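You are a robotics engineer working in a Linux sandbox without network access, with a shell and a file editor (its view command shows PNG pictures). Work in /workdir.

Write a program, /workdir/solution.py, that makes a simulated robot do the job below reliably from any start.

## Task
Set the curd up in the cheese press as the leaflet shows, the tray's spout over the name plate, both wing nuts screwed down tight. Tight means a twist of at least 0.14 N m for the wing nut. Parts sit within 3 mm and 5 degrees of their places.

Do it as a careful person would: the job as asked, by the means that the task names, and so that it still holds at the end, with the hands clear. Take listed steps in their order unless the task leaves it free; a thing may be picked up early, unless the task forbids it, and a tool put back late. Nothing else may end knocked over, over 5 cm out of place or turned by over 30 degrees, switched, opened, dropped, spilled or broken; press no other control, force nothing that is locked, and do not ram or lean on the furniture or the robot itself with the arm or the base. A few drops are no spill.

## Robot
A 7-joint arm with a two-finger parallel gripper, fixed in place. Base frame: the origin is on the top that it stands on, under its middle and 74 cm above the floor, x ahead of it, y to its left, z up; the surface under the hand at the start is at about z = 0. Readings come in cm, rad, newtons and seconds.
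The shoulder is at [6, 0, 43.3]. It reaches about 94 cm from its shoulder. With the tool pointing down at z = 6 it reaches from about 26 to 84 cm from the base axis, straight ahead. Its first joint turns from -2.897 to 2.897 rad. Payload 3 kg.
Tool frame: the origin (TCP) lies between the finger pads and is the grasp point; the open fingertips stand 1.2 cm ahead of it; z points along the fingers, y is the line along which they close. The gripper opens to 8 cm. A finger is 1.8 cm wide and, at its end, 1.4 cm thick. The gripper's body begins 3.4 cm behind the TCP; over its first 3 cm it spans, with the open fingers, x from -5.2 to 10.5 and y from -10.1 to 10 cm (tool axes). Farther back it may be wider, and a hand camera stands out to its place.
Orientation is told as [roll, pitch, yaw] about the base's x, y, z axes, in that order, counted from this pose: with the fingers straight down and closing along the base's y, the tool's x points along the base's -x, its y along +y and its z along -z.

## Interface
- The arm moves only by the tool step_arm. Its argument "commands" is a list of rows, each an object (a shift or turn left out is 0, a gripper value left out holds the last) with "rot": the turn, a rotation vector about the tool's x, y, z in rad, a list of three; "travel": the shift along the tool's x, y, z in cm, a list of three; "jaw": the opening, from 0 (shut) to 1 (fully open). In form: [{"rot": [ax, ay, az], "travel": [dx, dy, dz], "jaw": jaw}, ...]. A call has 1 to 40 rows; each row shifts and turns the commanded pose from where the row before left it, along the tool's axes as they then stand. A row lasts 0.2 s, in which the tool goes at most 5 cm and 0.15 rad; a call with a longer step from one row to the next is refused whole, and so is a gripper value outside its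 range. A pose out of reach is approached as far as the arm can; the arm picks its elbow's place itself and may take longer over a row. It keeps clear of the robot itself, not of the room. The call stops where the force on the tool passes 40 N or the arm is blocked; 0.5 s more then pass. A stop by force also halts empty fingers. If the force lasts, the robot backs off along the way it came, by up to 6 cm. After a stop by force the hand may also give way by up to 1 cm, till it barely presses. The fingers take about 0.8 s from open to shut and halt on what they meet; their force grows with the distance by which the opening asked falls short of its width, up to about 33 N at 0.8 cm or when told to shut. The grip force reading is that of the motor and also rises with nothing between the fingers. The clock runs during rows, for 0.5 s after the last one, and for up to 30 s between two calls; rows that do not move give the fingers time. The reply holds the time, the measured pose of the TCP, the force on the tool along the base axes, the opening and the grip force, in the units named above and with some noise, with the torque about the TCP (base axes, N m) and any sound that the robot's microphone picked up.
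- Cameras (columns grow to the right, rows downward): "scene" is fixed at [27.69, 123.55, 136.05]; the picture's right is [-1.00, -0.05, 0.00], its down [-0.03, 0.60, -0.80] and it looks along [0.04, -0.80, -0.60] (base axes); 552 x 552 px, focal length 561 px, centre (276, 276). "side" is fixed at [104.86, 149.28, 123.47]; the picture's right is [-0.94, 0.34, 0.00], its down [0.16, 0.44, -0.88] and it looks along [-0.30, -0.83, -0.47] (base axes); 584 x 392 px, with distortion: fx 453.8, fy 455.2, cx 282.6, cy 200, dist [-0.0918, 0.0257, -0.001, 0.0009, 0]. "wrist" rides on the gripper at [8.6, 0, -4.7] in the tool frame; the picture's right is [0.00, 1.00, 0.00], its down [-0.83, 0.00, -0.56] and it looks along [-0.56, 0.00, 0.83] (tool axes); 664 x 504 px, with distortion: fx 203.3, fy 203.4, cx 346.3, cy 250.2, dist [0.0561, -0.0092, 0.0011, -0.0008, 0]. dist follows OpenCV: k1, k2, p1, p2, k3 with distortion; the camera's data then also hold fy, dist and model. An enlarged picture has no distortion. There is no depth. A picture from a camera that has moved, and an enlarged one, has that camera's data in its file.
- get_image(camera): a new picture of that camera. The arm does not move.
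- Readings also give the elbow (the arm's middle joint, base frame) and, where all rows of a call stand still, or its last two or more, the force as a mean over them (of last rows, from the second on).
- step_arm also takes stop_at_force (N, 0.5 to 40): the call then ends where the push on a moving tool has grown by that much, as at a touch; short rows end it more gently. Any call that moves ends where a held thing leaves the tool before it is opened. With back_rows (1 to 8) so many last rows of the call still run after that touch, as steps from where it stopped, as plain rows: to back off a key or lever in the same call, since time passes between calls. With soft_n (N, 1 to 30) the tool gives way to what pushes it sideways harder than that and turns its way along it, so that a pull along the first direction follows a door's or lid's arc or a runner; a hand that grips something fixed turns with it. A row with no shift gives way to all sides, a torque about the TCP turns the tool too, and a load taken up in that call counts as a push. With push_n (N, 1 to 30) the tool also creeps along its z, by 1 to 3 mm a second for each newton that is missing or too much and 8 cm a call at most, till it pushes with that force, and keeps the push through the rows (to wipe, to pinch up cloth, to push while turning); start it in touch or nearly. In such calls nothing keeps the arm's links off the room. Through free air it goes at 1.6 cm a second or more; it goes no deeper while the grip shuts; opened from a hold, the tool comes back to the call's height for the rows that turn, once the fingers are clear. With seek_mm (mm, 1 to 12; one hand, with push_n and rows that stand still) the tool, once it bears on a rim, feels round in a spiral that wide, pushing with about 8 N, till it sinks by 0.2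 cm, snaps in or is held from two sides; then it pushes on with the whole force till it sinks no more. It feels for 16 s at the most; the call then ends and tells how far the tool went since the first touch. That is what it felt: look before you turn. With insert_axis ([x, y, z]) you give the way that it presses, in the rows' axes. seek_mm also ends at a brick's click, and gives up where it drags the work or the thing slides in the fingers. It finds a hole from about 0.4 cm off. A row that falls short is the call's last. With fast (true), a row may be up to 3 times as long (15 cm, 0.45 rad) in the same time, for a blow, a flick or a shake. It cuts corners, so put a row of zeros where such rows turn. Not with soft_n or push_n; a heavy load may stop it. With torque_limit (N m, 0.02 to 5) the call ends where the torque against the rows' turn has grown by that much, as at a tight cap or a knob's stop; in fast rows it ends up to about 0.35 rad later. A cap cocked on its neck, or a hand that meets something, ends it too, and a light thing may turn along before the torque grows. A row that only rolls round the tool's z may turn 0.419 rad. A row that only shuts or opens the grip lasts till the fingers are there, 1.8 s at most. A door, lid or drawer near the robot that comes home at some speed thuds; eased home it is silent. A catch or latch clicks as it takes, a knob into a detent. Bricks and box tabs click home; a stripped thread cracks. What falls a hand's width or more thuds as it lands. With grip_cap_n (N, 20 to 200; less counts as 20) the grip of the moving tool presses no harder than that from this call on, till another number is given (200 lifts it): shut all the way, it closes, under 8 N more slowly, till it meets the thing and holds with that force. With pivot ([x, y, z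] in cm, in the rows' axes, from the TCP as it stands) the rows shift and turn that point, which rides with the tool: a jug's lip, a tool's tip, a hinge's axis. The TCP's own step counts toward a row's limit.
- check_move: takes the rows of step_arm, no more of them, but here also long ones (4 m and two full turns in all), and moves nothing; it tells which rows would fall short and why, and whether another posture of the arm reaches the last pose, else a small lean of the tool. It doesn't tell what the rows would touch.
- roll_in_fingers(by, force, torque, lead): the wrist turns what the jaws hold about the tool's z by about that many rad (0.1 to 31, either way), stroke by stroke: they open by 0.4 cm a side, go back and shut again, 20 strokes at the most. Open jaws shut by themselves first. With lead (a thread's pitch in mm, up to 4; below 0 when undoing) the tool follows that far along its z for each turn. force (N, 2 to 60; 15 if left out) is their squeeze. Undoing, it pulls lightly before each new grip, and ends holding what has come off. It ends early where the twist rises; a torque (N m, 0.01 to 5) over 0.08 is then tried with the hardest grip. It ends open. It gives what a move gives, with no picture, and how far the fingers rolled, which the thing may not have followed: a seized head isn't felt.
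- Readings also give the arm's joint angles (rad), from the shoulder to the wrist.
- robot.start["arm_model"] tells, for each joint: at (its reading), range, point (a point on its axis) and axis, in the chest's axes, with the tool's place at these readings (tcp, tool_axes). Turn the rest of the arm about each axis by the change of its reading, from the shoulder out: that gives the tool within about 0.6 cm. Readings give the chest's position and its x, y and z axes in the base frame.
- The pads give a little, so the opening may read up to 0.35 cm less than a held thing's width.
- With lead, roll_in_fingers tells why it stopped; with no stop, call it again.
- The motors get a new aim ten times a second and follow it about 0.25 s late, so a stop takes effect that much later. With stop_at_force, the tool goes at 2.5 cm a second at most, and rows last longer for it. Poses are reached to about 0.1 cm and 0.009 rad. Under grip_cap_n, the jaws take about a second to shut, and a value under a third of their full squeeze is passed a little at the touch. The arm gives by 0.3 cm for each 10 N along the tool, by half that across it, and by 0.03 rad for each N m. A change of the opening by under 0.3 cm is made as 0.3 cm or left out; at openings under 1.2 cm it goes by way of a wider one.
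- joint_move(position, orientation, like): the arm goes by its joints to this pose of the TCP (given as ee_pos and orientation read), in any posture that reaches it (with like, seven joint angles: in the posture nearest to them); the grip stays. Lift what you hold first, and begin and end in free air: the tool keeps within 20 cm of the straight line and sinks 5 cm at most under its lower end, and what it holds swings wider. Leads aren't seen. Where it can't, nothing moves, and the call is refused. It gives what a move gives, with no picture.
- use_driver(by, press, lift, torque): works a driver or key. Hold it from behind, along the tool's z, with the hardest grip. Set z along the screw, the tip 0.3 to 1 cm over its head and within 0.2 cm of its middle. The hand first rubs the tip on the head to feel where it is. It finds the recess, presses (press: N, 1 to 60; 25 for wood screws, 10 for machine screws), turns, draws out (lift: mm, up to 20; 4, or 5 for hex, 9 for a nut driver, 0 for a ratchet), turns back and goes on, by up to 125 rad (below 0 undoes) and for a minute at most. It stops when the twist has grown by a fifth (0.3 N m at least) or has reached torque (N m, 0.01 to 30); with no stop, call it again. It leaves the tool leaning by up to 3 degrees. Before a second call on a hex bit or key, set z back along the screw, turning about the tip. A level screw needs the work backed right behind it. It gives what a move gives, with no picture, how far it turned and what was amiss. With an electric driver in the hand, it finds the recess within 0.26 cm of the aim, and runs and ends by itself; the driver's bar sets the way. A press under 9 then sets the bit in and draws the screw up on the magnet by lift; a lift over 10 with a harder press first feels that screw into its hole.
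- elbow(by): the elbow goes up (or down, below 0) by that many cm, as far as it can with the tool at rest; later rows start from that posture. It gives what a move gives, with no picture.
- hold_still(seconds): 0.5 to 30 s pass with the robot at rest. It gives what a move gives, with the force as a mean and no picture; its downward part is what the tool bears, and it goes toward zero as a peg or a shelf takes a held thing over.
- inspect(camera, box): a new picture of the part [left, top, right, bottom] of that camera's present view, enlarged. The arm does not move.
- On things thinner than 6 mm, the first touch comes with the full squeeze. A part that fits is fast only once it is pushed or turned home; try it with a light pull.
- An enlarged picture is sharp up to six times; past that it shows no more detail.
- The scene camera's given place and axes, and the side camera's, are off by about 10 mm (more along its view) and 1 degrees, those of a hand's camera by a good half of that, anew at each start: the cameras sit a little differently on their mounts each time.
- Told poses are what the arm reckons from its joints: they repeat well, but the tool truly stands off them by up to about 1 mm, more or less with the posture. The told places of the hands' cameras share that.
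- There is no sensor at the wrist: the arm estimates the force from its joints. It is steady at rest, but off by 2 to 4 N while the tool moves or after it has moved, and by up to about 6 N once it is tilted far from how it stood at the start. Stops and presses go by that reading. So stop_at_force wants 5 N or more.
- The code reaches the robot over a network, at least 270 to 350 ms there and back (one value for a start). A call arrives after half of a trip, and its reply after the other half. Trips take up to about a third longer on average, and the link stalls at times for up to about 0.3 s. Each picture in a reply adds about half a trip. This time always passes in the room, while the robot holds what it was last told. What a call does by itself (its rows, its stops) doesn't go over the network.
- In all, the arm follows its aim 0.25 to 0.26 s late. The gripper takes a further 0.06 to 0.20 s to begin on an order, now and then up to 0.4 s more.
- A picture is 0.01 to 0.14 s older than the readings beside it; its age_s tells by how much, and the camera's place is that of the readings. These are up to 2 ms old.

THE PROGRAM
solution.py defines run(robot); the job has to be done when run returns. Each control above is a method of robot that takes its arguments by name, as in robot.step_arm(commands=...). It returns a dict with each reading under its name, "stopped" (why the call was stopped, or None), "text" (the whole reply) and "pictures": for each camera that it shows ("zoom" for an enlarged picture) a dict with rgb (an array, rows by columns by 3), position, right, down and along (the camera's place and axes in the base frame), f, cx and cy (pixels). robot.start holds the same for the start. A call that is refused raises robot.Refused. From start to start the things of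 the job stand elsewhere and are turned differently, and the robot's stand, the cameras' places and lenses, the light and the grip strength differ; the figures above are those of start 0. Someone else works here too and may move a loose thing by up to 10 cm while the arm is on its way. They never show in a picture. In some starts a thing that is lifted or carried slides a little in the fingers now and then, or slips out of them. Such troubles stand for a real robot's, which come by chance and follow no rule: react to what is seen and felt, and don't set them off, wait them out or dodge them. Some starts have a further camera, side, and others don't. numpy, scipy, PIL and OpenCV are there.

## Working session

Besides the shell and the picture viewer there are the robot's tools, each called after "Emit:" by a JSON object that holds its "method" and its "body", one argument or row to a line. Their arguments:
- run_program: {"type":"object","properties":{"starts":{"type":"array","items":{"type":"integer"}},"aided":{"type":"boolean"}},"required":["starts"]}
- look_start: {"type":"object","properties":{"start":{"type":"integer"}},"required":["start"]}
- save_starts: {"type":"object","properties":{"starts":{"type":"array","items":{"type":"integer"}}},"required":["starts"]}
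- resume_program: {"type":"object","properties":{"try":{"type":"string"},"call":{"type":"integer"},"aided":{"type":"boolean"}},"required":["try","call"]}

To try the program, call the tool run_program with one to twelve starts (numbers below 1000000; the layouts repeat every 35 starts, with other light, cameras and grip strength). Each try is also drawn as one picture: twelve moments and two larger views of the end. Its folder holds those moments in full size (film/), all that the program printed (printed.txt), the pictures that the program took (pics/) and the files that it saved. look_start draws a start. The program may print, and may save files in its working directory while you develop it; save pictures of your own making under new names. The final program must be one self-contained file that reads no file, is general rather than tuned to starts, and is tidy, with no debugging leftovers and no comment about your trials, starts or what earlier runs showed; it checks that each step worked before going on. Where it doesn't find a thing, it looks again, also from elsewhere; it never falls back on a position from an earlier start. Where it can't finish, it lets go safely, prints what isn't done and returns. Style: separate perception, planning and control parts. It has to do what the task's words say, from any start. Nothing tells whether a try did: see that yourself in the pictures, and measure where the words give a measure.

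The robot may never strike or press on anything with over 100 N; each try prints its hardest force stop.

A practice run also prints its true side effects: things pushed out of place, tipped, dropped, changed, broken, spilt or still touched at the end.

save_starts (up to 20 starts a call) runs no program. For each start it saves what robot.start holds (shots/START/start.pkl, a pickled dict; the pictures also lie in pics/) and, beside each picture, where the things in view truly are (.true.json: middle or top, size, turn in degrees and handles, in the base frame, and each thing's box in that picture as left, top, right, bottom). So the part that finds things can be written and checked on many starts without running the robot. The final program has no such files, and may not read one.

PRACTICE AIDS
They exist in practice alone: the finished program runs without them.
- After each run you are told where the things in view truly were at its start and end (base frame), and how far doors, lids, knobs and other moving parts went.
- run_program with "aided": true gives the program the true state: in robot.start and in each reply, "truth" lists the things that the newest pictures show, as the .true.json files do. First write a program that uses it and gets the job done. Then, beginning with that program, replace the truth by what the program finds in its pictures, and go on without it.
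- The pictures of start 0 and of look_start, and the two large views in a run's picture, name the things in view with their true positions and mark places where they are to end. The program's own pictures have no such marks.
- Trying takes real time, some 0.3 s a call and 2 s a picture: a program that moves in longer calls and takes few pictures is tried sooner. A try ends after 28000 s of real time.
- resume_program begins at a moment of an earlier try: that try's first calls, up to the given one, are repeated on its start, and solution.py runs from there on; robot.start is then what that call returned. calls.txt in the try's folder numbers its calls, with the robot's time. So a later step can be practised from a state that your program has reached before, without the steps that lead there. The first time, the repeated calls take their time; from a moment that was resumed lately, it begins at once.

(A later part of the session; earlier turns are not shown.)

```bash
cd /workdir && cat src/g_control.py
```

```text
# ======================================================================================
# Control: moving the arm and taking pictures
# ======================================================================================

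# Paces, in cm a row.
CREEP, GENTLE, CAREFUL, BRISK = 0.14, 0.45, 0.75, 4.5
MAX_ROWS, SHORT_SWEEP, LONG_SWEEP = 40, 0.2, 1.2
NO_WAY = "no way was found"


class Setback(Exception):
    """Something went otherwise than planned, and the step has to be begun anew."""


class NoWay(Setback):
    """The hand cannot be brought to a pose, which is ruled out from then on."""


class GiveUp(Exception):
    """The job cannot be finished."""


class Arm:
    def __init__(self, robot):
        self.robot = robot
        self.lens = robot.start["pictures"]["wrist"]
        self.mount, self.careful = CAMERA_IN_TOOL, False
        self._read(robot.start)

    def _read(self, reply):
        lean = Rotation.from_euler("xyz", reply["orientation"]).as_matrix()
        self.tool = Pose(reply["ee_pos"], lean @ FINGERS_DOWN)
        self.width, self.joints = reply["width"], np.array(reply["joint angles"])
        self.force, self.torque = np.array(reply["contact_force"]), np.array(reply["ft_torque"])
        self.grip_force = reply["gripper_force"]
        return reply.get("stopped")

    def rows(self, poses, pace):
        rows, here = [], self.tool
        limits = (min(pace, CAREFUL), 0.07) if self.careful else (pace, 0.14)
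        for pose in poses:
            for there in straight(here, pose, *limits):
                rows.append({"rot": rotvec(here.R.T @ there.R).tolist(),
                             "travel": here.local(there.p).tolist()})
                here = there
        return rows

    def send(self, rows, **options):
        """Runs the rows; tells why the arm stopped, if it did."""
        for batch in np.array_split(rows, -(-len(rows) // MAX_ROWS)):
            stopped = self._read(self.robot.step_arm(commands=list(batch), **options))
            if stopped:
                return stopped
        return None

    def false_alarm(self, stopped):
        return bool(stopped) and "left the tool" in stopped and self.grips_something()

    def follow(self, poses, pace=BRISK, **options):
        """Moves through the poses, and goes on after a false alarm about the grip."""
        stopped = self.send(self.rows(poses, pace), **options)
        if self.false_alarm(stopped):
            rest = poses[int(np.argmin([self.miss(pose) for pose in poses])):]
            stopped = self.send(self.rows(rest, pace), **options)
        return stopped

    def sweep_to(self, pose, joints):
        """Goes to a pose and posture by the joints; tells why the arm stopped, if it did."""
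        lean = Rotation.from_matrix(pose.R @ FINGERS_DOWN).as_euler("xyz")
        aim = {"position": pose.p.tolist(), "orientation": lean.tolist(), "like": joints.tolist()}
        try:
            stopped = self._read(self.robot.joint_move(**aim))
            if self.false_alarm(stopped):
                stopped = self._read(self.robot.joint_move(**aim))
        except self.robot.Refused:
            stopped = NO_WAY
        return stopped

    def grips_something(self, least_width=0.0):
        """Whether the jaws bear on a thing, at once or after a pause."""
        for pause in (1.5, 0):
            if self.width > max(0.08, least_width) and self.grip_force > 0.7:
                return True
            if pause:
                self.wait(pause)
        return False

    def steady_grip_force(self):
        self.wait(2.5)
        readings = []
        for _ in range(5):
            self.wait(0.5)
            readings.append(self.grip_force)
        return np.mean(np.sort(readings)[:4])

    def miss(self, pose):
        return pose.apart_from(self.tool)

    def settle(self, pose, within=0.045):
        for _ in range(4):
            if self.miss(pose) < within:
                break
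            if self.follow([pose], 2.0):
                raise Setback("the hand met something")

    def feel(self, pose, pace, force):
        """Moves straight to a pose; tells whether a touch ended the move."""
        return self.follow([pose], pace, stop_at_force=force)

    def roll(self, by, pace, jaws=None, **options):
        """Rolls about the tool's z by so many rad a row, first setting the jaws if told to."""
        count = int(np.ceil(abs(by) / pace))
        first = [] if jaws is None else [{"jaw": jaws / FULL_OPENING}]
        return self.send(first + [{"rot": [0, 0, by / max(count, 1)]}] * count + [{}], **options)

    def reaches(self, poses):
        reply = self.robot.check_move(commands=self.rows(poses, 12.0)[:MAX_ROWS])
        return "fall short" not in reply["text"]

    def raise_elbow(self):
        with contextlib.suppress(self.robot.Refused):
            self._read(self.robot.elbow(by=25))

    def wait(self, seconds):
        self._read(self.robot.hold_still(seconds=seconds))

    def set_jaws(self, *widths):
        """Takes the jaws through some widths, and on to the last if a stop halts them."""
        rows = [{"jaw": float(np.clip(width / FULL_OPENING, 0, 1))} for width in widths] + [{}]
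        if self.send(rows):
            self.send(rows[-2:])

    def seek_down(self):
        """Pressing lightly downward, feels round in a small spiral till the hand sinks."""
        self.send([{}, {}], push_n=5, seek_mm=3, insert_axis=(-self.tool.R[2]).tolist())

    def view(self, points=None, most=6.0):
        """A picture of the hand's camera, enlarged to the points if there are any."""
        if points is None:
            picture = self.robot.get_image(camera="wrist")["pictures"]["wrist"]
        else:
            whole = View(self.lens, np.zeros(3), self.width)
            whole.eye = self.tool @ self.mount
            pixels = whole.project(points).clip(0, whole.size)
            low, high = pixels.min(0), pixels.max(0)
            size = whole.size / np.clip(min(whole.size / np.maximum(high - low, 1)), 1, most)
            corner = np.clip((low + high - size) / 2, 0, whole.size - size)
            frame = [float(v) for v in (*corner, *(corner + size))]
            picture = self.robot.inspect(camera="wrist", box=frame)["pictures"]["zoom"]
        return View(picture, self.tool.p, self.width, self.mount)


class Rover:
    """Takes the hand about the scene, clear of what is known to stand there, and looks."""

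    def __init__(self, robot):
        self.arm, self.kinematics = Arm(robot), Kinematics(robot.start)
        self.scene = self.planner = self.held = None
        self.grip_width, self.setbacks = 0.0, 0
        self.grey = np.zeros(3)

    def travel(self, target, then=None):
        """Goes to a target; if it can't, that is ruled out, with the pose meant to follow it."""
        arm = self.arm
        if target is None:
            raise Setback("no free pose was found for the hand")
        goal = target, self.kinematics.posture_for(target, then)
        for slowly in (arm.careful, False, False):
            route = self.planner.route((arm.tool, arm.joints), goal, arm.width, self.held)
            if route is None:
                break
            done = self.glide(route) if slowly else all(map(self.take_posture, route))
            if done and arm.miss(target) < 0.5:
                return
            if abs(arm.joints[2]) > 1.0:
                self.unfold()
        self.planner.unreached += [target, then or target]
        raise NoWay("the arm cannot get to a pose")

    def unfold(self):
        """Brings the elbow of a cramped arm up again."""
        arm = self.arm
        arm.follow([self.planner.unfolded(arm.tool, arm.width, self.held)], 2.0)
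        arm.raise_elbow()

    def glide(self, route):
        """Takes the hand along a route by rows, which shake a lightly held part less."""
        poses = self.kinematics.tools_at(swept([self.arm.joints, *route]))
        return self.arrived(poses[-1], self.arm.follow(poses))

    def take_posture(self, goal, start=None):
        """Turns the joints evenly to a posture; tells whether they got there.

        A sweep that is long or is refused is halved, and a short one that is refused goes by rows.
        """
        arm = self.arm
        start = arm.joints if start is None else start
        turns, pose = np.abs(goal - start), self.kinematics.tool_at(goal)
        if turns.max() < 0.012:
            return True
        stopped = NO_WAY if turns[:-1].max() > LONG_SWEEP else arm.sweep_to(pose, goal)
        if stopped is NO_WAY and turns.max() > SHORT_SWEEP:
            middle = (start + goal) / 2
            return self.take_posture(middle, start) and self.take_posture(goal, middle)
        if stopped is NO_WAY:
            stopped = arm.follow([pose], 3.0)
        return self.arrived(pose, stopped)

    def arrived(self, pose, stopped):
        self.check_hold()
        if stopped:
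            raise Setback("the hand was stopped on its way")
        return self.arm.miss(pose) < 1.0

    def note_held(self, part):
        self.held, self.arm.careful = part, bool(part and part.kind.soft)

    def still_holds(self):
        if self.held and not self.arm.grips_something(0.6 * self.grip_width):
            self.note_held(None)
        return self.held is not None

    def check_hold(self):
        if self.held and not self.still_holds():
            raise Setback("the part has slipped from the fingers")

    def look(self, points=None, most=6.0):
        view = self.arm.view(points, most)
        if self.scene:
            screens = self.scene.screens + self.scene.loose
            if self.held:
                screens.append(self.held.placed(view.tool @ self.held.pose))
            view.balance(self.scene.board, screens, self.grey)
            self.grey = view.grey
        return view

    def look_from(self, points, distance, frame=None, **wishes):
        """Goes to a viewpoint for the points and takes a picture of them, or of a frame."""
        for _ in range(4):
            with contextlib.suppress(NoWay):
                self.travel(self.planner.viewpoint(points, distance, self.arm.tool, **wishes))
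                return self.look(points if frame is None else frame)
        raise Setback("no viewpoint was reached")

    def look_from_two_sides(self, points, distance, frame, slant):
        first = self.look_from(points, distance, frame, slant=slant)
        sight = unit(points.mean(0) - first.eye.p)
        return [first, self.look_from(points, distance, frame, slant=slant, earlier=[sight])]

    def overview(self, azimuth):
        radial = turn(Z * azimuth)[:, 0]
        pose = Pose(np.r_[self.kinematics.shoulder[:2], 48] + 43 * radial,
                    tool_axes(azimuth, 15 * DEG))
        if self.scene:
            self.travel(pose)
        else:
            self.take_posture(self.kinematics.posture_for(pose))
        return self.look()

    def calibrate(self):
        """(support, pose) of the camera on the hand: from a wide picture, then from close-ups."""
        arm = self.arm
        arm.set_jaws(FULL_OPENING)
        arm.mount = CAMERA_IN_TOOL
        arm.mount = camera_mount([self.look(arm.tool([(0, -8, 0), (0, 8, 0)]), 1.3)] * 2, 1.5)[1]
        fingers = [Body(open_fingers_shape([side]), arm.tool) for side in SIDES]
        return camera_mount([self.look(padded(finger, 0.8), 5.5) for finger in fingers], 0.4)

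    def find_press(self):
        """Looks round for the press, and sets the scene up by it."""
        ahead, mount = self.kinematics.azimuth(self.arm.tool.p), (0.0, None)
        for tries, aside in enumerate((0, 35, -35, 70, -70, 15, -15)):
            overview = self.overview(np.clip(ahead + aside * DEG, -2.2, 2.2))
            if mount[0] < 0.8:
                mount = best([mount, self.calibrate()])
            self.arm.mount = mount[1] or CAMERA_IN_TOOL
            overview.eye = overview.tool @ self.arm.mount
            score, press = best(press_near(overview, place) for place in press_candidates(overview))
            if press:
                score, press = press_near(self.look(padded(press, 5)), press.pose.p)
            if score > SURE and mount[0] > 0.8 - 0.07 * tries:
                break
        else:
            raise GiveUp("the press was not found")
        if press.pose.local(np.zeros(3))[1] > 0:
            press = press.turned(turn(Z * np.pi))
        self.set_scene(press, overview)
        self.check_name_plate(overview)
        return overview

    def set_scene(self, press, overview):
        self.scene = Scene(press)
        self.planner = Planner(self.kinematics, self.scene)
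        overview.balance(self.scene.board, self.scene.screens, self.grey)
        self.grey = overview.grey
        self.scene.note_surroundings(overview, [])

    def check_name_plate(self, overview):
        """Makes sure of the side on which the name plate is, and turns the scene if need be."""
        press, yellow = self.scene.press, np.zeros(2)
        slant = 0.5
        for side in SIDES:
            sight = unit(press.pose.R @ (0, -side * np.tan(slant), -1))
            view = self.look_from(press.pose([(x, 0, z) for x in (-12, 12) for z in (2, 18)]), 30,
                                  padded(press, 3), slant=slant, towards=sight)
            score, press = refit(press, [view], (0.6, 0.25), slack(1, 0.05, 0.1, 3))
            yellow = np.maximum(yellow, name_plate_sides(press, view))
            if abs(yellow[0] - yellow[1]) > 0.08:
                break
        if yellow[1] > yellow[0]:
            self.set_scene(press.turned(turn(Z * np.pi)), overview)
        else:
            self.scene.press = press

    def measure_press(self):
        """Fixes the press's pose from two sides; seeks it afresh if it has been moved."""
        scene = self.scene
        press = scene.press
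        for least in (1.2 * SURE, 0.9 * SURE):
            points = press.pose([(x, y, 5) for x in (-8, 8) for y in (-6, 6)])
            views = self.look_from_two_sides(points, 27, padded(press, 2.5), 0.35)
            score, press = press_again(press, views, scene.stack)
            if score > least:
                scene.press = press
                return scene.update()
            view = self.look_from(points, 40, padded(press, 12))
            score, found = best(press_near(view, place) for place in press_candidates(view))
            if score > 0.7 * SURE:
                askew = found.pose.R[:, 0] @ press.pose.R[:, 0] < 0
                press = found.turned(turn(Z * np.pi * askew))
        raise Setback("the press is not where it was")

    def survey(self, overview=None, spread=1.0, slant=0.0):
        """Pictures the board and the table round it tile by tile, and notes what lies there."""
        scene, views = self.scene, []
        for x, y in ((-26, -14), (-26, 10), (0, 10), (26, 10), (26, -14), (0, -14)):
            centre = np.array([x * spread, y * spread, 1])
            inner, frame = (scene.board.pose([centre + (a * wide, b * 0.88 * wide, 0)
                                              for a in SIDES for b in SIDES])
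                            for wide in (8, 17 * spread))
            try:
                views.append(self.look_from(inner, 38, frame, slant=slant))
            except Setback as setback:
                print("A tile was left out:", setback)
        if overview:
            scene.note_surroundings(overview, views)
        scene.note_loose_parts(views)

    def examine(self, rough):
        """A close look from two sides at a part noted earlier: (the part, the views)."""
        scene, kind = self.scene, rough.kind
        screens = scene.screens + scene.others(rough)
        core = min(0.5 * kind.shape.reach, 0.6 * kind.shape.middle[2])
        part, views, sights, distance = rough, [], [], 15 + 1.3 * kind.shape.reach
        for _ in range(3):
            views.append(self.look_from(around(part.middle + 0.3 * Z, core), distance,
                                        padded(part, 2.0), slant=0.45, earlier=sights))
            sights.append(unit(part.middle - views[-1].eye.p))
            score, found = best([
                locate(kind, part.middle, views[-2:], scene.ground, screens, len(views) > 1),
                sharpened(part, views[-2:], scene.ground, screens, 0.3)])
            if score < 0.5 * SURE:
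                break
            part = found
            if len(views) > 1 and all(likeness(part, [view], screens, give=0.15) > 0.9 * SURE
                                      for view in views[-2:]):
                scene.loose = scene.others(rough) + [part]
                return part, views[-2:]
        scene.false_leads.append(rough)
        scene.loose = scene.others(rough)
        raise Setback(f"the {kind.name} is not where it was noted")
```

```bash
cd /workdir && cat src/f_plan.py
```

```text
# ======================================================================================
# Planning: where to look from, how to take a part and where to put it
# ======================================================================================

HAND_POINTS = surface_points(hand_solids(), 1.1)
FINGER_POINTS = surface_points(finger_solids(0.0)[3:], 0.45)
LIFT, HOVER_GAP, LOWEST_FLIGHT, HIGHEST_FLIGHT = 4.5, 2.2, 6.0, 50.0
EASY = 6.0
STEEPEST = np.cos(66 * DEG)
STARTING_TURN = 112 * DEG


def finger_points(opening):
    right = FINGER_POINTS + Y * opening / 2
    return np.vstack([right, right * (1, -1, 1)])


def hand_points(opening, held):
    return np.vstack([HAND_POINTS[::2], finger_points(opening)[::3]]
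                     + ([held.pose(held.shape.skin)] if held else []))


def carried(poses, points):
    """The points, given in the tool's axes, at each of the tool's poses."""
    places, frames = np.array([p.p for p in poses]), np.array([p.R for p in poses])
    return points @ frames.transpose(0, 2, 1) + places[:, None]


def upward(tool):
    """The steepest way up within the plane of the finger pads."""
    return unit(Z - tool.R[:, 1] * tool.R[2, 1])


def crowding(room):
    """The cost of having only so many cm of room."""
    return np.where(room > 0.1, 0.3 / np.clip(room, 0.1, 1.5) - 0.2, np.inf)


def alike(part):
    """Poses at which the part would look the same; round parts are taken by steps."""
    pose = part.pose
    if not part.kind.turns and abs(pose.axis[2]) < 0.9999:
        level = unit(np.cross(Z, pose.axis))
        pose = Pose(pose.p, np.array([np.cross(level, pose.axis), level, pose.axis]).T)
    ends = [pose] + [pose @ Pose(2 * part.shape.middle, turn(Y * np.pi))] * part.kind.reversible
    return [end @ Pose(R=R) for end in ends for R in yaws(part.kind.turns or 24)]


def pinches(part):
    """Grips that suit a part just as it lies, for when none of its own can be had."""
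    points = part.pose(surface_points(part.shape.solids, 0.07 * part.shape.reach)) - part.middle
    found = []
    for heading, tilt, roll in itertools.product(range(0, 360, 15), (-25, 0, 25, 45), (-15, 0, 15)):
        R = tool_axes(heading * DEG, tilt * DEG) @ turn(X * roll * DEG)
        local = points @ R
        for x, depth in itertools.product(np.linspace(-0.8, 0.8, 5), np.linspace(0.4, 1.9, 11)):
            q = local + (x, 0, depth)
            inset = np.minimum(0.85 - np.abs(q[:, 0]), np.minimum(q[:, 2] + 0.45, 1.15 - q[:, 2]))
            touched, firm = q[inset > 0], q[inset > 0.2]
            if len(firm) < 8:
                continue
            ends = [firm[s * firm[:, 1] > (s * firm[:, 1]).max() - 0.1].mean(0) for s in SIDES]
            width, skew = np.ptp(touched[:, 1]), angle(ends[1] - ends[0], Y)
            edgy = width - np.ptp(firm[:, 1])
            centre = (touched[:, 1].max() + touched[:, 1].min()) / 2
            passing = np.abs(q[np.abs(q[:, 0]) < 1.1, 1] - centre).max() - width / 2
            if 0.3 < width < 7.4 and skew < 0.4 and edgy < 0.3 and passing < 0.45:
                tool = Pose(part.middle - R @ (x, -centre, depth), R)
                found.append(Grip(part.pose.inv() @ tool, width,
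                                  3 * skew + 3 * edgy + abs(x) + depth, False))
    return found


def tip_grips(nut):
    """Level grips across the wing tips of a lying nut, which rests on its hub and one tip."""
    along, corners = unit(nut.pose.axis * (1, 1, 0)), nut.corners
    across = corners @ np.cross(Z, along)
    tips, found = corners[[across.argmin(), across.argmax()]], []
    for flip, tilt, gap in itertools.product((0, np.pi), range(-25, 66, 5), (0.09, 0.2)):
        R = tool_axes(np.arctan2(along[1], along[0]) + flip, tilt * DEG)
        level = corners[:, 2].min() + gap - (FINGER_POINTS @ R[2]).min()
        places = np.r_[tips.mean(0)[:2], level] + np.arange(-1, 1, 0.04)[:, None] * along
        x, _, z = np.abs((tips - places[:, None]) @ R - 0.36 * Z).T
        inset = np.minimum(np.minimum(0.89 - x, 0.83 - z), (1.48 - x - z) * 0.7).min(0)
        if inset.max() > 0.12:
            found.append(Grip(nut.pose.inv() @ Pose(places[inset.argmax()], R), np.ptp(across),
                              12 * max(0.0, 0.3 - inset.max()), False))
    return found


def turned_about(place, pose, by):
    """The pose, turned about the upright line through a place."""
    return Pose(place, turn(Z * by)) @ pose.shifted(-place)


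def seat_of(step, press):
    return press.pose @ Pose([step.side * POST_X, 0, step.kind.seat])


def sits_in_place(step, part, press):
    """Whether a part, as it was seen, sits on its seat.

    One that a post or a bore guides can be at the right height nowhere else, and it may rock
    there till the springs bear on it.
    """
    kind, seat = step.kind, seat_of(step, press)
    off, turned = part.pose.p - seat.p, heading(seat.R.T @ part.pose.R)
    low, high = (-1.0, 0.6) if kind is NUT_KIND else (-0.5, 0.5)
    aside, lean = {TRAY_KIND: (0.4, 3.5), CURD_KIND: (0.3, 4.5), MOULD_KIND: (0.4, 4.5),
                   FOLLOWER_KIND: (0.6, 4.5), BLOCK_KIND: (0.6, 6)}.get(kind, (0.7, 10))
    if kind in (TRAY_KIND, CROSSBAR_KIND) and np.cos(kind.turns * turned) < np.cos(
            kind.turns * 5 * DEG):
        return False
    return (np.linalg.norm(off[:2]) < aside and low < off[2] < high
            and angle(part.pose.axis, Z) < lean * DEG)


@dataclasses.dataclass
class Choice:
    """A pose for the tool with its cost, and the pose that the part then has."""
    cost: float = np.inf
    tool: Pose = None
    part: Pose = None
    grip: Grip = None


@dataclasses.dataclass
class Transfer:
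    """A way to take a part and put it down: on its seat, or on the board to be taken anew."""
    cost: float = np.inf
    pick: Choice = None
    put: Choice = None
    to_seat: bool = False

    def __bool__(self):
        return self.pick is not None


def cheapest(choices, further_cost, limit=np.inf):
    """The choice that costs least once further_cost is added, if any costs under limit."""
    choices, found = sorted(choices, key=lambda choice: choice.cost), Choice()
    for k in range(0, len(choices), 48):
        batch = [c for c in choices[k:k + 48] if c.cost < min(limit, found.cost - 0.15)]
        if not batch:
            break
        for choice, extra in zip(batch, further_cost([c.tool for c in batch])):
            if choice.cost + extra < min(limit, found.cost):
                found = dataclasses.replace(choice, cost=choice.cost + extra)
    return found


def summed(*costs):
    """A cost of poses that asks each later cost only for the poses still possible."""
    def total(poses):
        sums = np.zeros(len(poses))
        for cost in costs:
            possible = np.flatnonzero(np.isfinite(sums))
            if len(possible):
                sums[possible] += cost([poses[i] for i in possible])
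        return sums
    return total


class Planner:
    def __init__(self, kinematics, scene):
        self.kinematics, self.scene = kinematics, scene
        self.unreached, self.dents = [], []

    def link_room(self, joints):
        """How far the forearm keeps from everything, for rows of joint angles."""
        scene, balls = self.scene, self.kinematics.link_balls(joints)
        tall = [body for body in [scene.press, *scene.leaflets, *scene.loose]
                if body.corners[:, 2].max() > 4]
        return np.min([balls[..., 2] - scene.ground.under(balls).clip(0, 5)]
                      + [body.distance(balls) for body in tall], axis=(0, 2)) - LINK_RADIUS

    def posture_cost(self, poses):
        joints, cost = self.kinematics.solve(poses)
        for other in self.unreached:
            apart = np.abs([p.twist_from(other) for p in poses]) / (2, 2, 2, 0.2, 0.2, 0.2)
            cost[apart.max(1) < 1] = np.inf
        return cost + crowding(0.5 * (self.link_room(joints) - 0.5))

    def way_out(self, tool):
        """Upward as a rule; along the fingers close to the robot."""
        up, back = upward(tool), -tool.axis
        spans = [self.kinematics.wrist_span(tool.shifted(LIFT * way)) for way in (up, back)]
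        column = tool(finger_points(6.0)[::4])[:, None] + np.arange(0, 12, 3)[:, None] * Z
        overhung = self.scene.stand.distance(column).min() < 0.7
        return back if overhung or spans[0] < min(EASY_SPAN[0], spans[1]) else up

    def drawing_out(self, part, way):
        """The shift that takes a part on the board from under the spout before it goes its way."""
        scene = self.scene
        trays = [body for body in scene.stack if body.kind is TRAY_KIND]
        if trays and part.corners[:, 2].min() < RAIL_TOP:
            passed = part.pose(part.shape.skin)[:, None] + np.linspace(0, 1, 12)[:, None] * way
            for shift in -np.arange(0, 3.1, 0.5)[:, None] * scene.press.pose.R[:, 1]:
                if trays[0].distance(passed + shift).min() > 0.4:
                    return shift
        return np.zeros(3)

    def hand_cost(self, bodies, held=()):
        """The cost of tool poses among some bodies, for fingers that close round what is held."""
        scene = self.scene
        for_fingers = scene.standing.with_bodies(bodies)
        for_hand = for_fingers.with_bodies([scene.stand, *held])

        def cost(opening, width):
            def fingers(poses):
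                points = carried(poses, finger_points(opening))
                shut = for_fingers.gaps(carried(poses, finger_points(width)))[0]
                ups = np.array([[upward(pose)] for pose in poses])
                room = np.min([for_fingers.clearance(points + rise * ups) for rise in (0, 1.5, 3)]
                              + [scene.stand.distance(points).min(1)], axis=0)
                return crowding(room * (shut > 0.03)) + in_cloth(points)

            def hand(poses):
                points = carried(poses, HAND_POINTS)
                room = for_hand.clearance(points)
                cramped = np.where(room < 0.24, np.inf, crowding(room - 0.35).clip(0, 7))
                return cramped + in_cloth(points)

            return summed(fingers, hand, self.posture_cost, rising)

        def rising(poses):
            """A folded arm can lift the hand only by taking it outward, for which it needs room."""
            kinematics, costs = self.kinematics, np.zeros(len(poses))
            near = [k for k, pose in enumerate(poses) if kinematics.wrist_span(pose) < ROOMY_SPAN]
            if near:
                hovers = [poses[k].shifted(LIFT * self.way_out(poses[k])) for k in near]
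                costs[near] = 0.5 * kinematics.solve(hovers)[1]
                for k, hover in zip(near, hovers):
                    if np.isfinite(costs[k]):
                        way = kinematics.lifted(hover, np.arange(0, 16, 3), np.zeros(3))
                        room = for_fingers.clearance(carried(way, HAND_POINTS)).min()
                        costs[k] += 4 * (room < 0.5)
            return costs

        def in_cloth(points):
            return (scene.cloth.under(points) - points[..., 2]).max(1).clip(0) ** 2

        return cost

    def viewpoint(self, points, distance, now, slant=0.0, earlier=(), towards=None):
        """A tool pose from which the camera sees the points, slant away from straight down.

        Its line of sight differs from the earlier ones, and is near towards if that is given.
        """
        target, choices = points.mean(0), []
        azimuth = self.kinematics.azimuth(target)
        for yaw, tilt, aside in itertools.product(range(-90, 181, 30), (-15, 0, 12, 24),
                                                  (8, 20, 32)):
            R = tool_axes(azimuth + yaw * DEG, tilt * DEG)
            sight = R @ turn(Y * -aside * DEG) @ Z
            cost = (4 * (angle(sight, -Z) - slant) ** 2
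                    + sum(4 * max(0, 0.7 - angle(sight, other)) for other in earlier)
                    + (0 if towards is None else 6 * angle(sight, towards) ** 2)
                    + 0.12 * np.linalg.norm(rotvec(R @ now.R.T)))
            for scale in (1.0, 1.25, 1.6):
                place = target - scale * distance * sight - R @ CAMERA_IN_TOOL.p
                choices.append(Choice(cost + 1.5 * (scale - 1), Pose(place, R)))
        relief = self.scene.everything()
        hand = np.vstack([HAND_POINTS[::2]] + [finger_points(opening)[::3]
                                               for opening in (1.0, 4.5, FULL_OPENING)])
        screens = [body for body in self.scene.screens + self.scene.loose
                   if np.linalg.norm(body.middle - target) > 2]

        def room(poses):
            return np.where(relief.headroom(carried(poses, hand)) > 2.5, 0, np.inf)

        def hidden(poses):
            eyes = np.repeat(carried(poses, CAMERA_IN_TOOL.p[None]), len(points), 1).reshape(-1, 3)
            covered = [body.hides(np.tile(points, (len(poses), 1)), eyes) for body in screens]
            return 4 * np.any(covered, axis=0).reshape(len(poses), -1).mean(1)

        return cheapest(choices, summed(room, hidden, self.posture_cost)).tool

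    def column(self, pose, joints, heights, room):
        """Postures that lift the hand to some heights: plumb, unless it would have little room."""
        rises = np.maximum(heights - pose.p[2], 0)

        def tried(aside):
            postures = self.kinematics.column(pose, joints, rises, aside)
            merit = min(room([joints, *postures[(rises > 0) & (rises < 20)]]), 0.7)
            return merit - 0.03 * np.linalg.norm(aside), postures

        found = tried(np.zeros(3))
        for far in (1, 2, 4, 7, 10):
            if found[0] < 0.5:
                found = max([found] + [tried(far * R[0]) for R in yaws(8)], key=lambda way: way[0])
        return found[1]

    def route(self, start, end, opening, held=None):
        """Postures by which the hand rises, crosses as low as it clears all, and sinks again.

        Each end of the way is given as (the tool's pose, the posture). None if there is no way.
        """
        scene, kinematics, points = self.scene, self.kinematics, hand_points(opening, held)
        skyline, relief = scene.everything(), scene.standing.with_bodies(scene.loose)

        def clear(*ends):
            postures = sweep(*ends)
            passed = carried(kinematics.tools_at(postures), points).reshape(-1, 3)
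            return (passed[:, 2].min() > LOWEST_FLIGHT and skyline.headroom(passed) > 1.5
                    and self.link_room(postures).min() > 1.0)

        def room(postures):
            passed = carried(kinematics.tools_at(swept(postures)), points)
            return min(relief.clearance(passed).min(), scene.stand.distance(passed).min())

        if end[0].apart_from(kinematics.tool_at(end[1])) > 0.3:
            return None
        if clear(start[1], end[1]):
            return [end[1]]
        lowest = min(start[0].p[2], end[0].p[2])
        heights = np.arange(lowest, max(lowest + 5, HIGHEST_FLIGHT), LEVEL)
        up, down = (self.column(*place, heights, room) for place in (start, end))
        top = next((k for k in range(len(heights)) if clear(up[k], down[k])), len(heights) - 1)
        sinking = [down[top], *thinned(down[top::-1], clear)]
        return [*thinned(up[:top + 1], clear), *sinking] if room(sinking) > 0 else None

    def unfolded(self, pose, opening, held=None):
        """The pose moved outward, for a cramped arm, as far as the hand keeps clear."""
        way = straight(pose, self.kinematics.within_span(pose, ROOMY_SPAN, FULL_STRETCH))
        room = self.scene.everything().headroom(carried(way, hand_points(opening, held)))
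        return [pose, *way][np.argmin(np.r_[room > 1, False])]

    def insertion(self, step, grip, cost=None, limit=np.inf):
        """The best pose in which to let a part go over its seat."""
        kind, seat = step.kind, seat_of(step, self.scene.press)
        cost = cost or self.hand_cost(self.scene.loose)
        count = kind.turns if kind in (TRAY_KIND, CROSSBAR_KIND) else 24
        choices = [Choice(1.2 * drop, pose @ grip.tool, pose, grip)
                   for drop in {0, kind.drop / 2, kind.drop} for R in yaws(count)
                   for pose in [seat @ Pose(drop * Z, R)]]
        if not step.side:
            choices = [c for c in choices if c.tool(CAMERA_IN_TOOL.p)[2] > c.part.p[2] + 1]

        def from_lookout(poses):
            lookouts = [[pose.shifted(by) for pose in poses] for by in self.lookouts(step)]
            return 0.5 * np.min([self.kinematics.solve(poses)[1] for poses in lookouts], axis=0)

        def from_over_posts(poses):
            return self.kinematics.solve([p.shifted(POST_TOP * Z) for p in poses])[1].clip(0, 3)

        def turning_on(poses):
            spare = self.kinematics.high[6] - self.kinematics.solve(poses)[0][:, 6]
            return np.where(spare > STARTING_TURN + 0.45, 0, np.inf) + self.posture_cost(
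                [turned_about(seat.p, pose, -STARTING_TURN) for pose in poses])

        further = {TRAY_KIND: [from_over_posts], NUT_KIND: [turning_on]}.get(kind, [])
        return cheapest(choices, summed(cost(grip.release, grip.width), from_lookout, *further),
                        limit)

    def lookouts(self, step):
        """Shifts from its seat by which a held part leaves its guide in sight."""
        rise = Z * (step.kind.entry - step.kind.seat + HOVER_GAP)
        asides = (-5.0, 5.0) if step.kind is CROSSBAR_KIND else (0.0,)
        return [rise + aside * self.scene.press.pose.R[:, 1] for aside in asides]

    def free_spots(self, part, relief):
        """Some places on the board with room for the part, the roomiest and handiest first."""
        grid = np.mgrid[-30:31:2.0, -16:13:2.0, BOARD_TOP:2].reshape(3, -1).T
        spots, radii = self.scene.board.pose(grid), np.arange(0.0, 13, 0.75)
        rings = radii[:, None, None] * yaws(32)[:, 0]
        rise = relief.under(spots[:, None, None] + rings) - BOARD_TOP
        flat, free = (np.where(blocked.any(2), radii[:, None].T, 13).min(1)
                      for blocked in (np.abs(rise) > 0.2, rise > 0.2))
        radius = np.linalg.norm(spots[:, :2] - self.kinematics.shoulder[:2], axis=1)
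        merit = (free + np.minimum(flat, 5) - 0.25 * np.abs(radius - 47)
                 - 0.04 * np.linalg.norm(spots - part.middle, axis=1))
        long = part.kind is CROSSBAR_KIND
        chosen = []
        for k in np.argsort(-merit):
            if (flat[k] > (2 if long else min(part.shape.reach, 6) + 0.7)
                    and all(np.linalg.norm(spots[k] - other) > 5 for other in chosen)):
                chosen.append(spots[k])
        return chosen[:12 if long else 4]

    def putting_aside(self, part, bodies):
        """A planner of where to let a part go on the board: upright, or in some attitude."""
        relief = self.scene.standing.with_bodies([self.scene.stand, *bodies])
        spots, cost = self.free_spots(part, relief), self.hand_cost(bodies)
        outline = part.shape.skin[::3] * 1.05

        def attitudes_for(grip):
            closing, most = grip.tool.R[:, 1], part.kind.settles * DEG
            for base in (np.eye(3), swing(closing, unit(closing * (1, 1, 0)))):
                for lean in np.unique(np.linspace(-most, most, 9)):
                    R = turn(base @ closing * lean) @ base
                    if angle(R[:, 2], Z) <= most + 0.01:
                        yield 1.5 * (angle(R[:, 2], Z) / max(most, 0.1)) ** 2, R

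        def plan(grip, attitude=None, limit=np.inf, turns=yaws(12), fall=0.06):
            choices = []
            for price, R in attitudes_for(grip) if attitude is None else [(0.0, attitude)]:
                if (R @ grip.tool.R)[2, 2] > -STEEPEST or price > limit:
                    continue
                height = fall - (part.shape.corners @ R[2]).min()
                poses = [Pose(spot + height * Z, yaw) @ Pose(R=R) for spot in spots
                         for yaw in self.scene.board.pose.R @ turns]
                levels = relief.under(carried(poses, outline)) if poses else []
                choices += [Choice(price + 0.1 * (k // 12), pose @ grip.tool, pose, grip)
                            for k, (pose, level) in enumerate(zip(poses, levels))
                            if level.max() < BOARD_TOP + 0.2 and level.mean() > 0.9 * BOARD_TOP]
            return cheapest(choices, cost(grip.release, grip.width), limit)

        return plan

    def best_transfer(self, part, grips, poses, putting, limit=np.inf):
        """The transfer with the grip that serves both taking and putting best."""
        def awkwardness(R):
            dented = sum((R[:, 1] @ dent) ** 8 for dent in self.dents[-4:] * part.kind.soft)
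            return 0.6 * (1 + R[2, 2]) + 5 * R[2, 1] ** 2 + 2 * dented

        options = []
        for grip in grips:
            frames = [(pose, pose.R @ grip.tool.R) for pose in poses]
            choices = [Choice(grip.cost + awkwardness(R), pose @ grip.tool, pose, grip)
                       for pose, R in frames if R[2, 2] < -STEEPEST and abs(R[2, 1]) < 0.45]
            options += [choices] * bool(choices)
        cost, found = self.hand_cost(self.scene.others(part), [part]), Transfer()
        for choices in sorted(options, key=lambda choices: min(c.cost for c in choices)):
            grip, room = choices[0].grip, min(limit, found.cost - 0.2)
            pick = cheapest(choices, cost(grip.opening, grip.width), room)
            put = putting(pick, room - pick.cost) if pick.tool else Choice()
            if put.tool:
                found = Transfer(pick.cost + put.cost, pick, put)
        return found

    def direct(self, part, step):
        cost = self.hand_cost(self.scene.others(part))
        found = self.best_transfer(part, [g for g in part.kind.grips if g.final], alike(part),
                                   lambda pick, limit: self.insertion(step, pick.grip, cost, limit))
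        return dataclasses.replace(found, to_seat=True)

    def standing_up(self, part, limit=np.inf):
        """The transfer that stands a part upright on a free spot."""
        plan = self.putting_aside(part, self.scene.others(part))

        def upright(pick, most):
            return plan(pick.grip, None, most)

        found = self.best_transfer(part, part.kind.grips, alike(part), upright, limit)
        if part.kind is NUT_KIND and abs(part.pose.axis[2]) < 0.6:
            found = self.best_transfer(part, tip_grips(part), [part.pose], upright,
                                       min(limit, found.cost)) or found
        return found

    def relocation(self, part, easy, limit=np.inf):
        """The transfer that brings a part to a free spot: upright if it can, else as it lies."""
        plan = self.putting_aside(part, self.scene.others(part))
        found = self.standing_up(part, limit)

        def as_it_lies(pick, most):
            return plan(pick.grip, pick.part.R, most)

        if found.cost > easy:
            found = self.best_transfer(part, part.kind.grips, alike(part), as_it_lies,
                                       min(limit, found.cost) - 3.5) or found
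        if not found and limit == np.inf:
            grips = pinches(part)
            for higher in (0, 0.08, 0.16):
                found = found or self.best_transfer(part, grips, [part.pose.shifted(higher * Z)],
                                                    as_it_lies)
        return found

    def laying_down(self, part, grip, upright, avoided=()):
        """Where to let a held part go: upright, or else so that it is easily stood up later."""
        plan = self.putting_aside(part, [*self.scene.loose, *avoided])
        found = plan(grip) if upright else Choice()
        if found.tool:
            return found
        attitude = part.pose.R
        if part.kind is NUT_KIND and part.pose.axis[2] < -0.9:
            attitude = turn(attitude[:, 0] * 30 * DEG) @ attitude
        for put in sorted((plan(grip, attitude, turns=R[None]) for R in yaws(12)),
                          key=lambda put: put.cost):
            if put.cost < found.cost > 0.8 * EASY:
                later = self.standing_up(Part(part.kind, put.part), min(found.cost, 2 * EASY)).cost
                if put.cost + min(later, 2 * EASY) < found.cost:
                    found = dataclasses.replace(put, cost=put.cost + min(later, 2 * EASY))
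        for fall in (0.06, 0.4, 0.8):
            found = found if found.tool else plan(grip, FINGERS_DOWN @ grip.tool.R.T, fall=fall)
        return found

    def transfer(self, part, step, moves=0):
        """How to take a part: straight to its seat, or first to a spot where it lies better.

        The more moves it has had already, the more awkward a grip may be.
        """
        easy, direct = EASY * (1 + moves), self.direct(part, step)
        if direct.cost < easy:
            return direct
        return self.relocation(part, easy, direct.cost - 3) or direct

    def among(self, loose):
        """A planner for the same scene with only these parts lying about."""
        scene = copy.copy(self.scene)
        scene.loose = loose
        return Planner(self.kinematics, scene)

    def in_the_way(self, part, step):
        """The neighbours that bar the way in which a part could otherwise be taken."""
        pick = self.among([part]).transfer(part, step).pick

        def bars(other):
            cost = self.among([other]).hand_cost([other], [part])
            return np.isinf(cost(pick.grip.opening, pick.grip.width)([pick.tool])[0])

        return [other for other in self.scene.others(part) if pick and bars(other)]
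```

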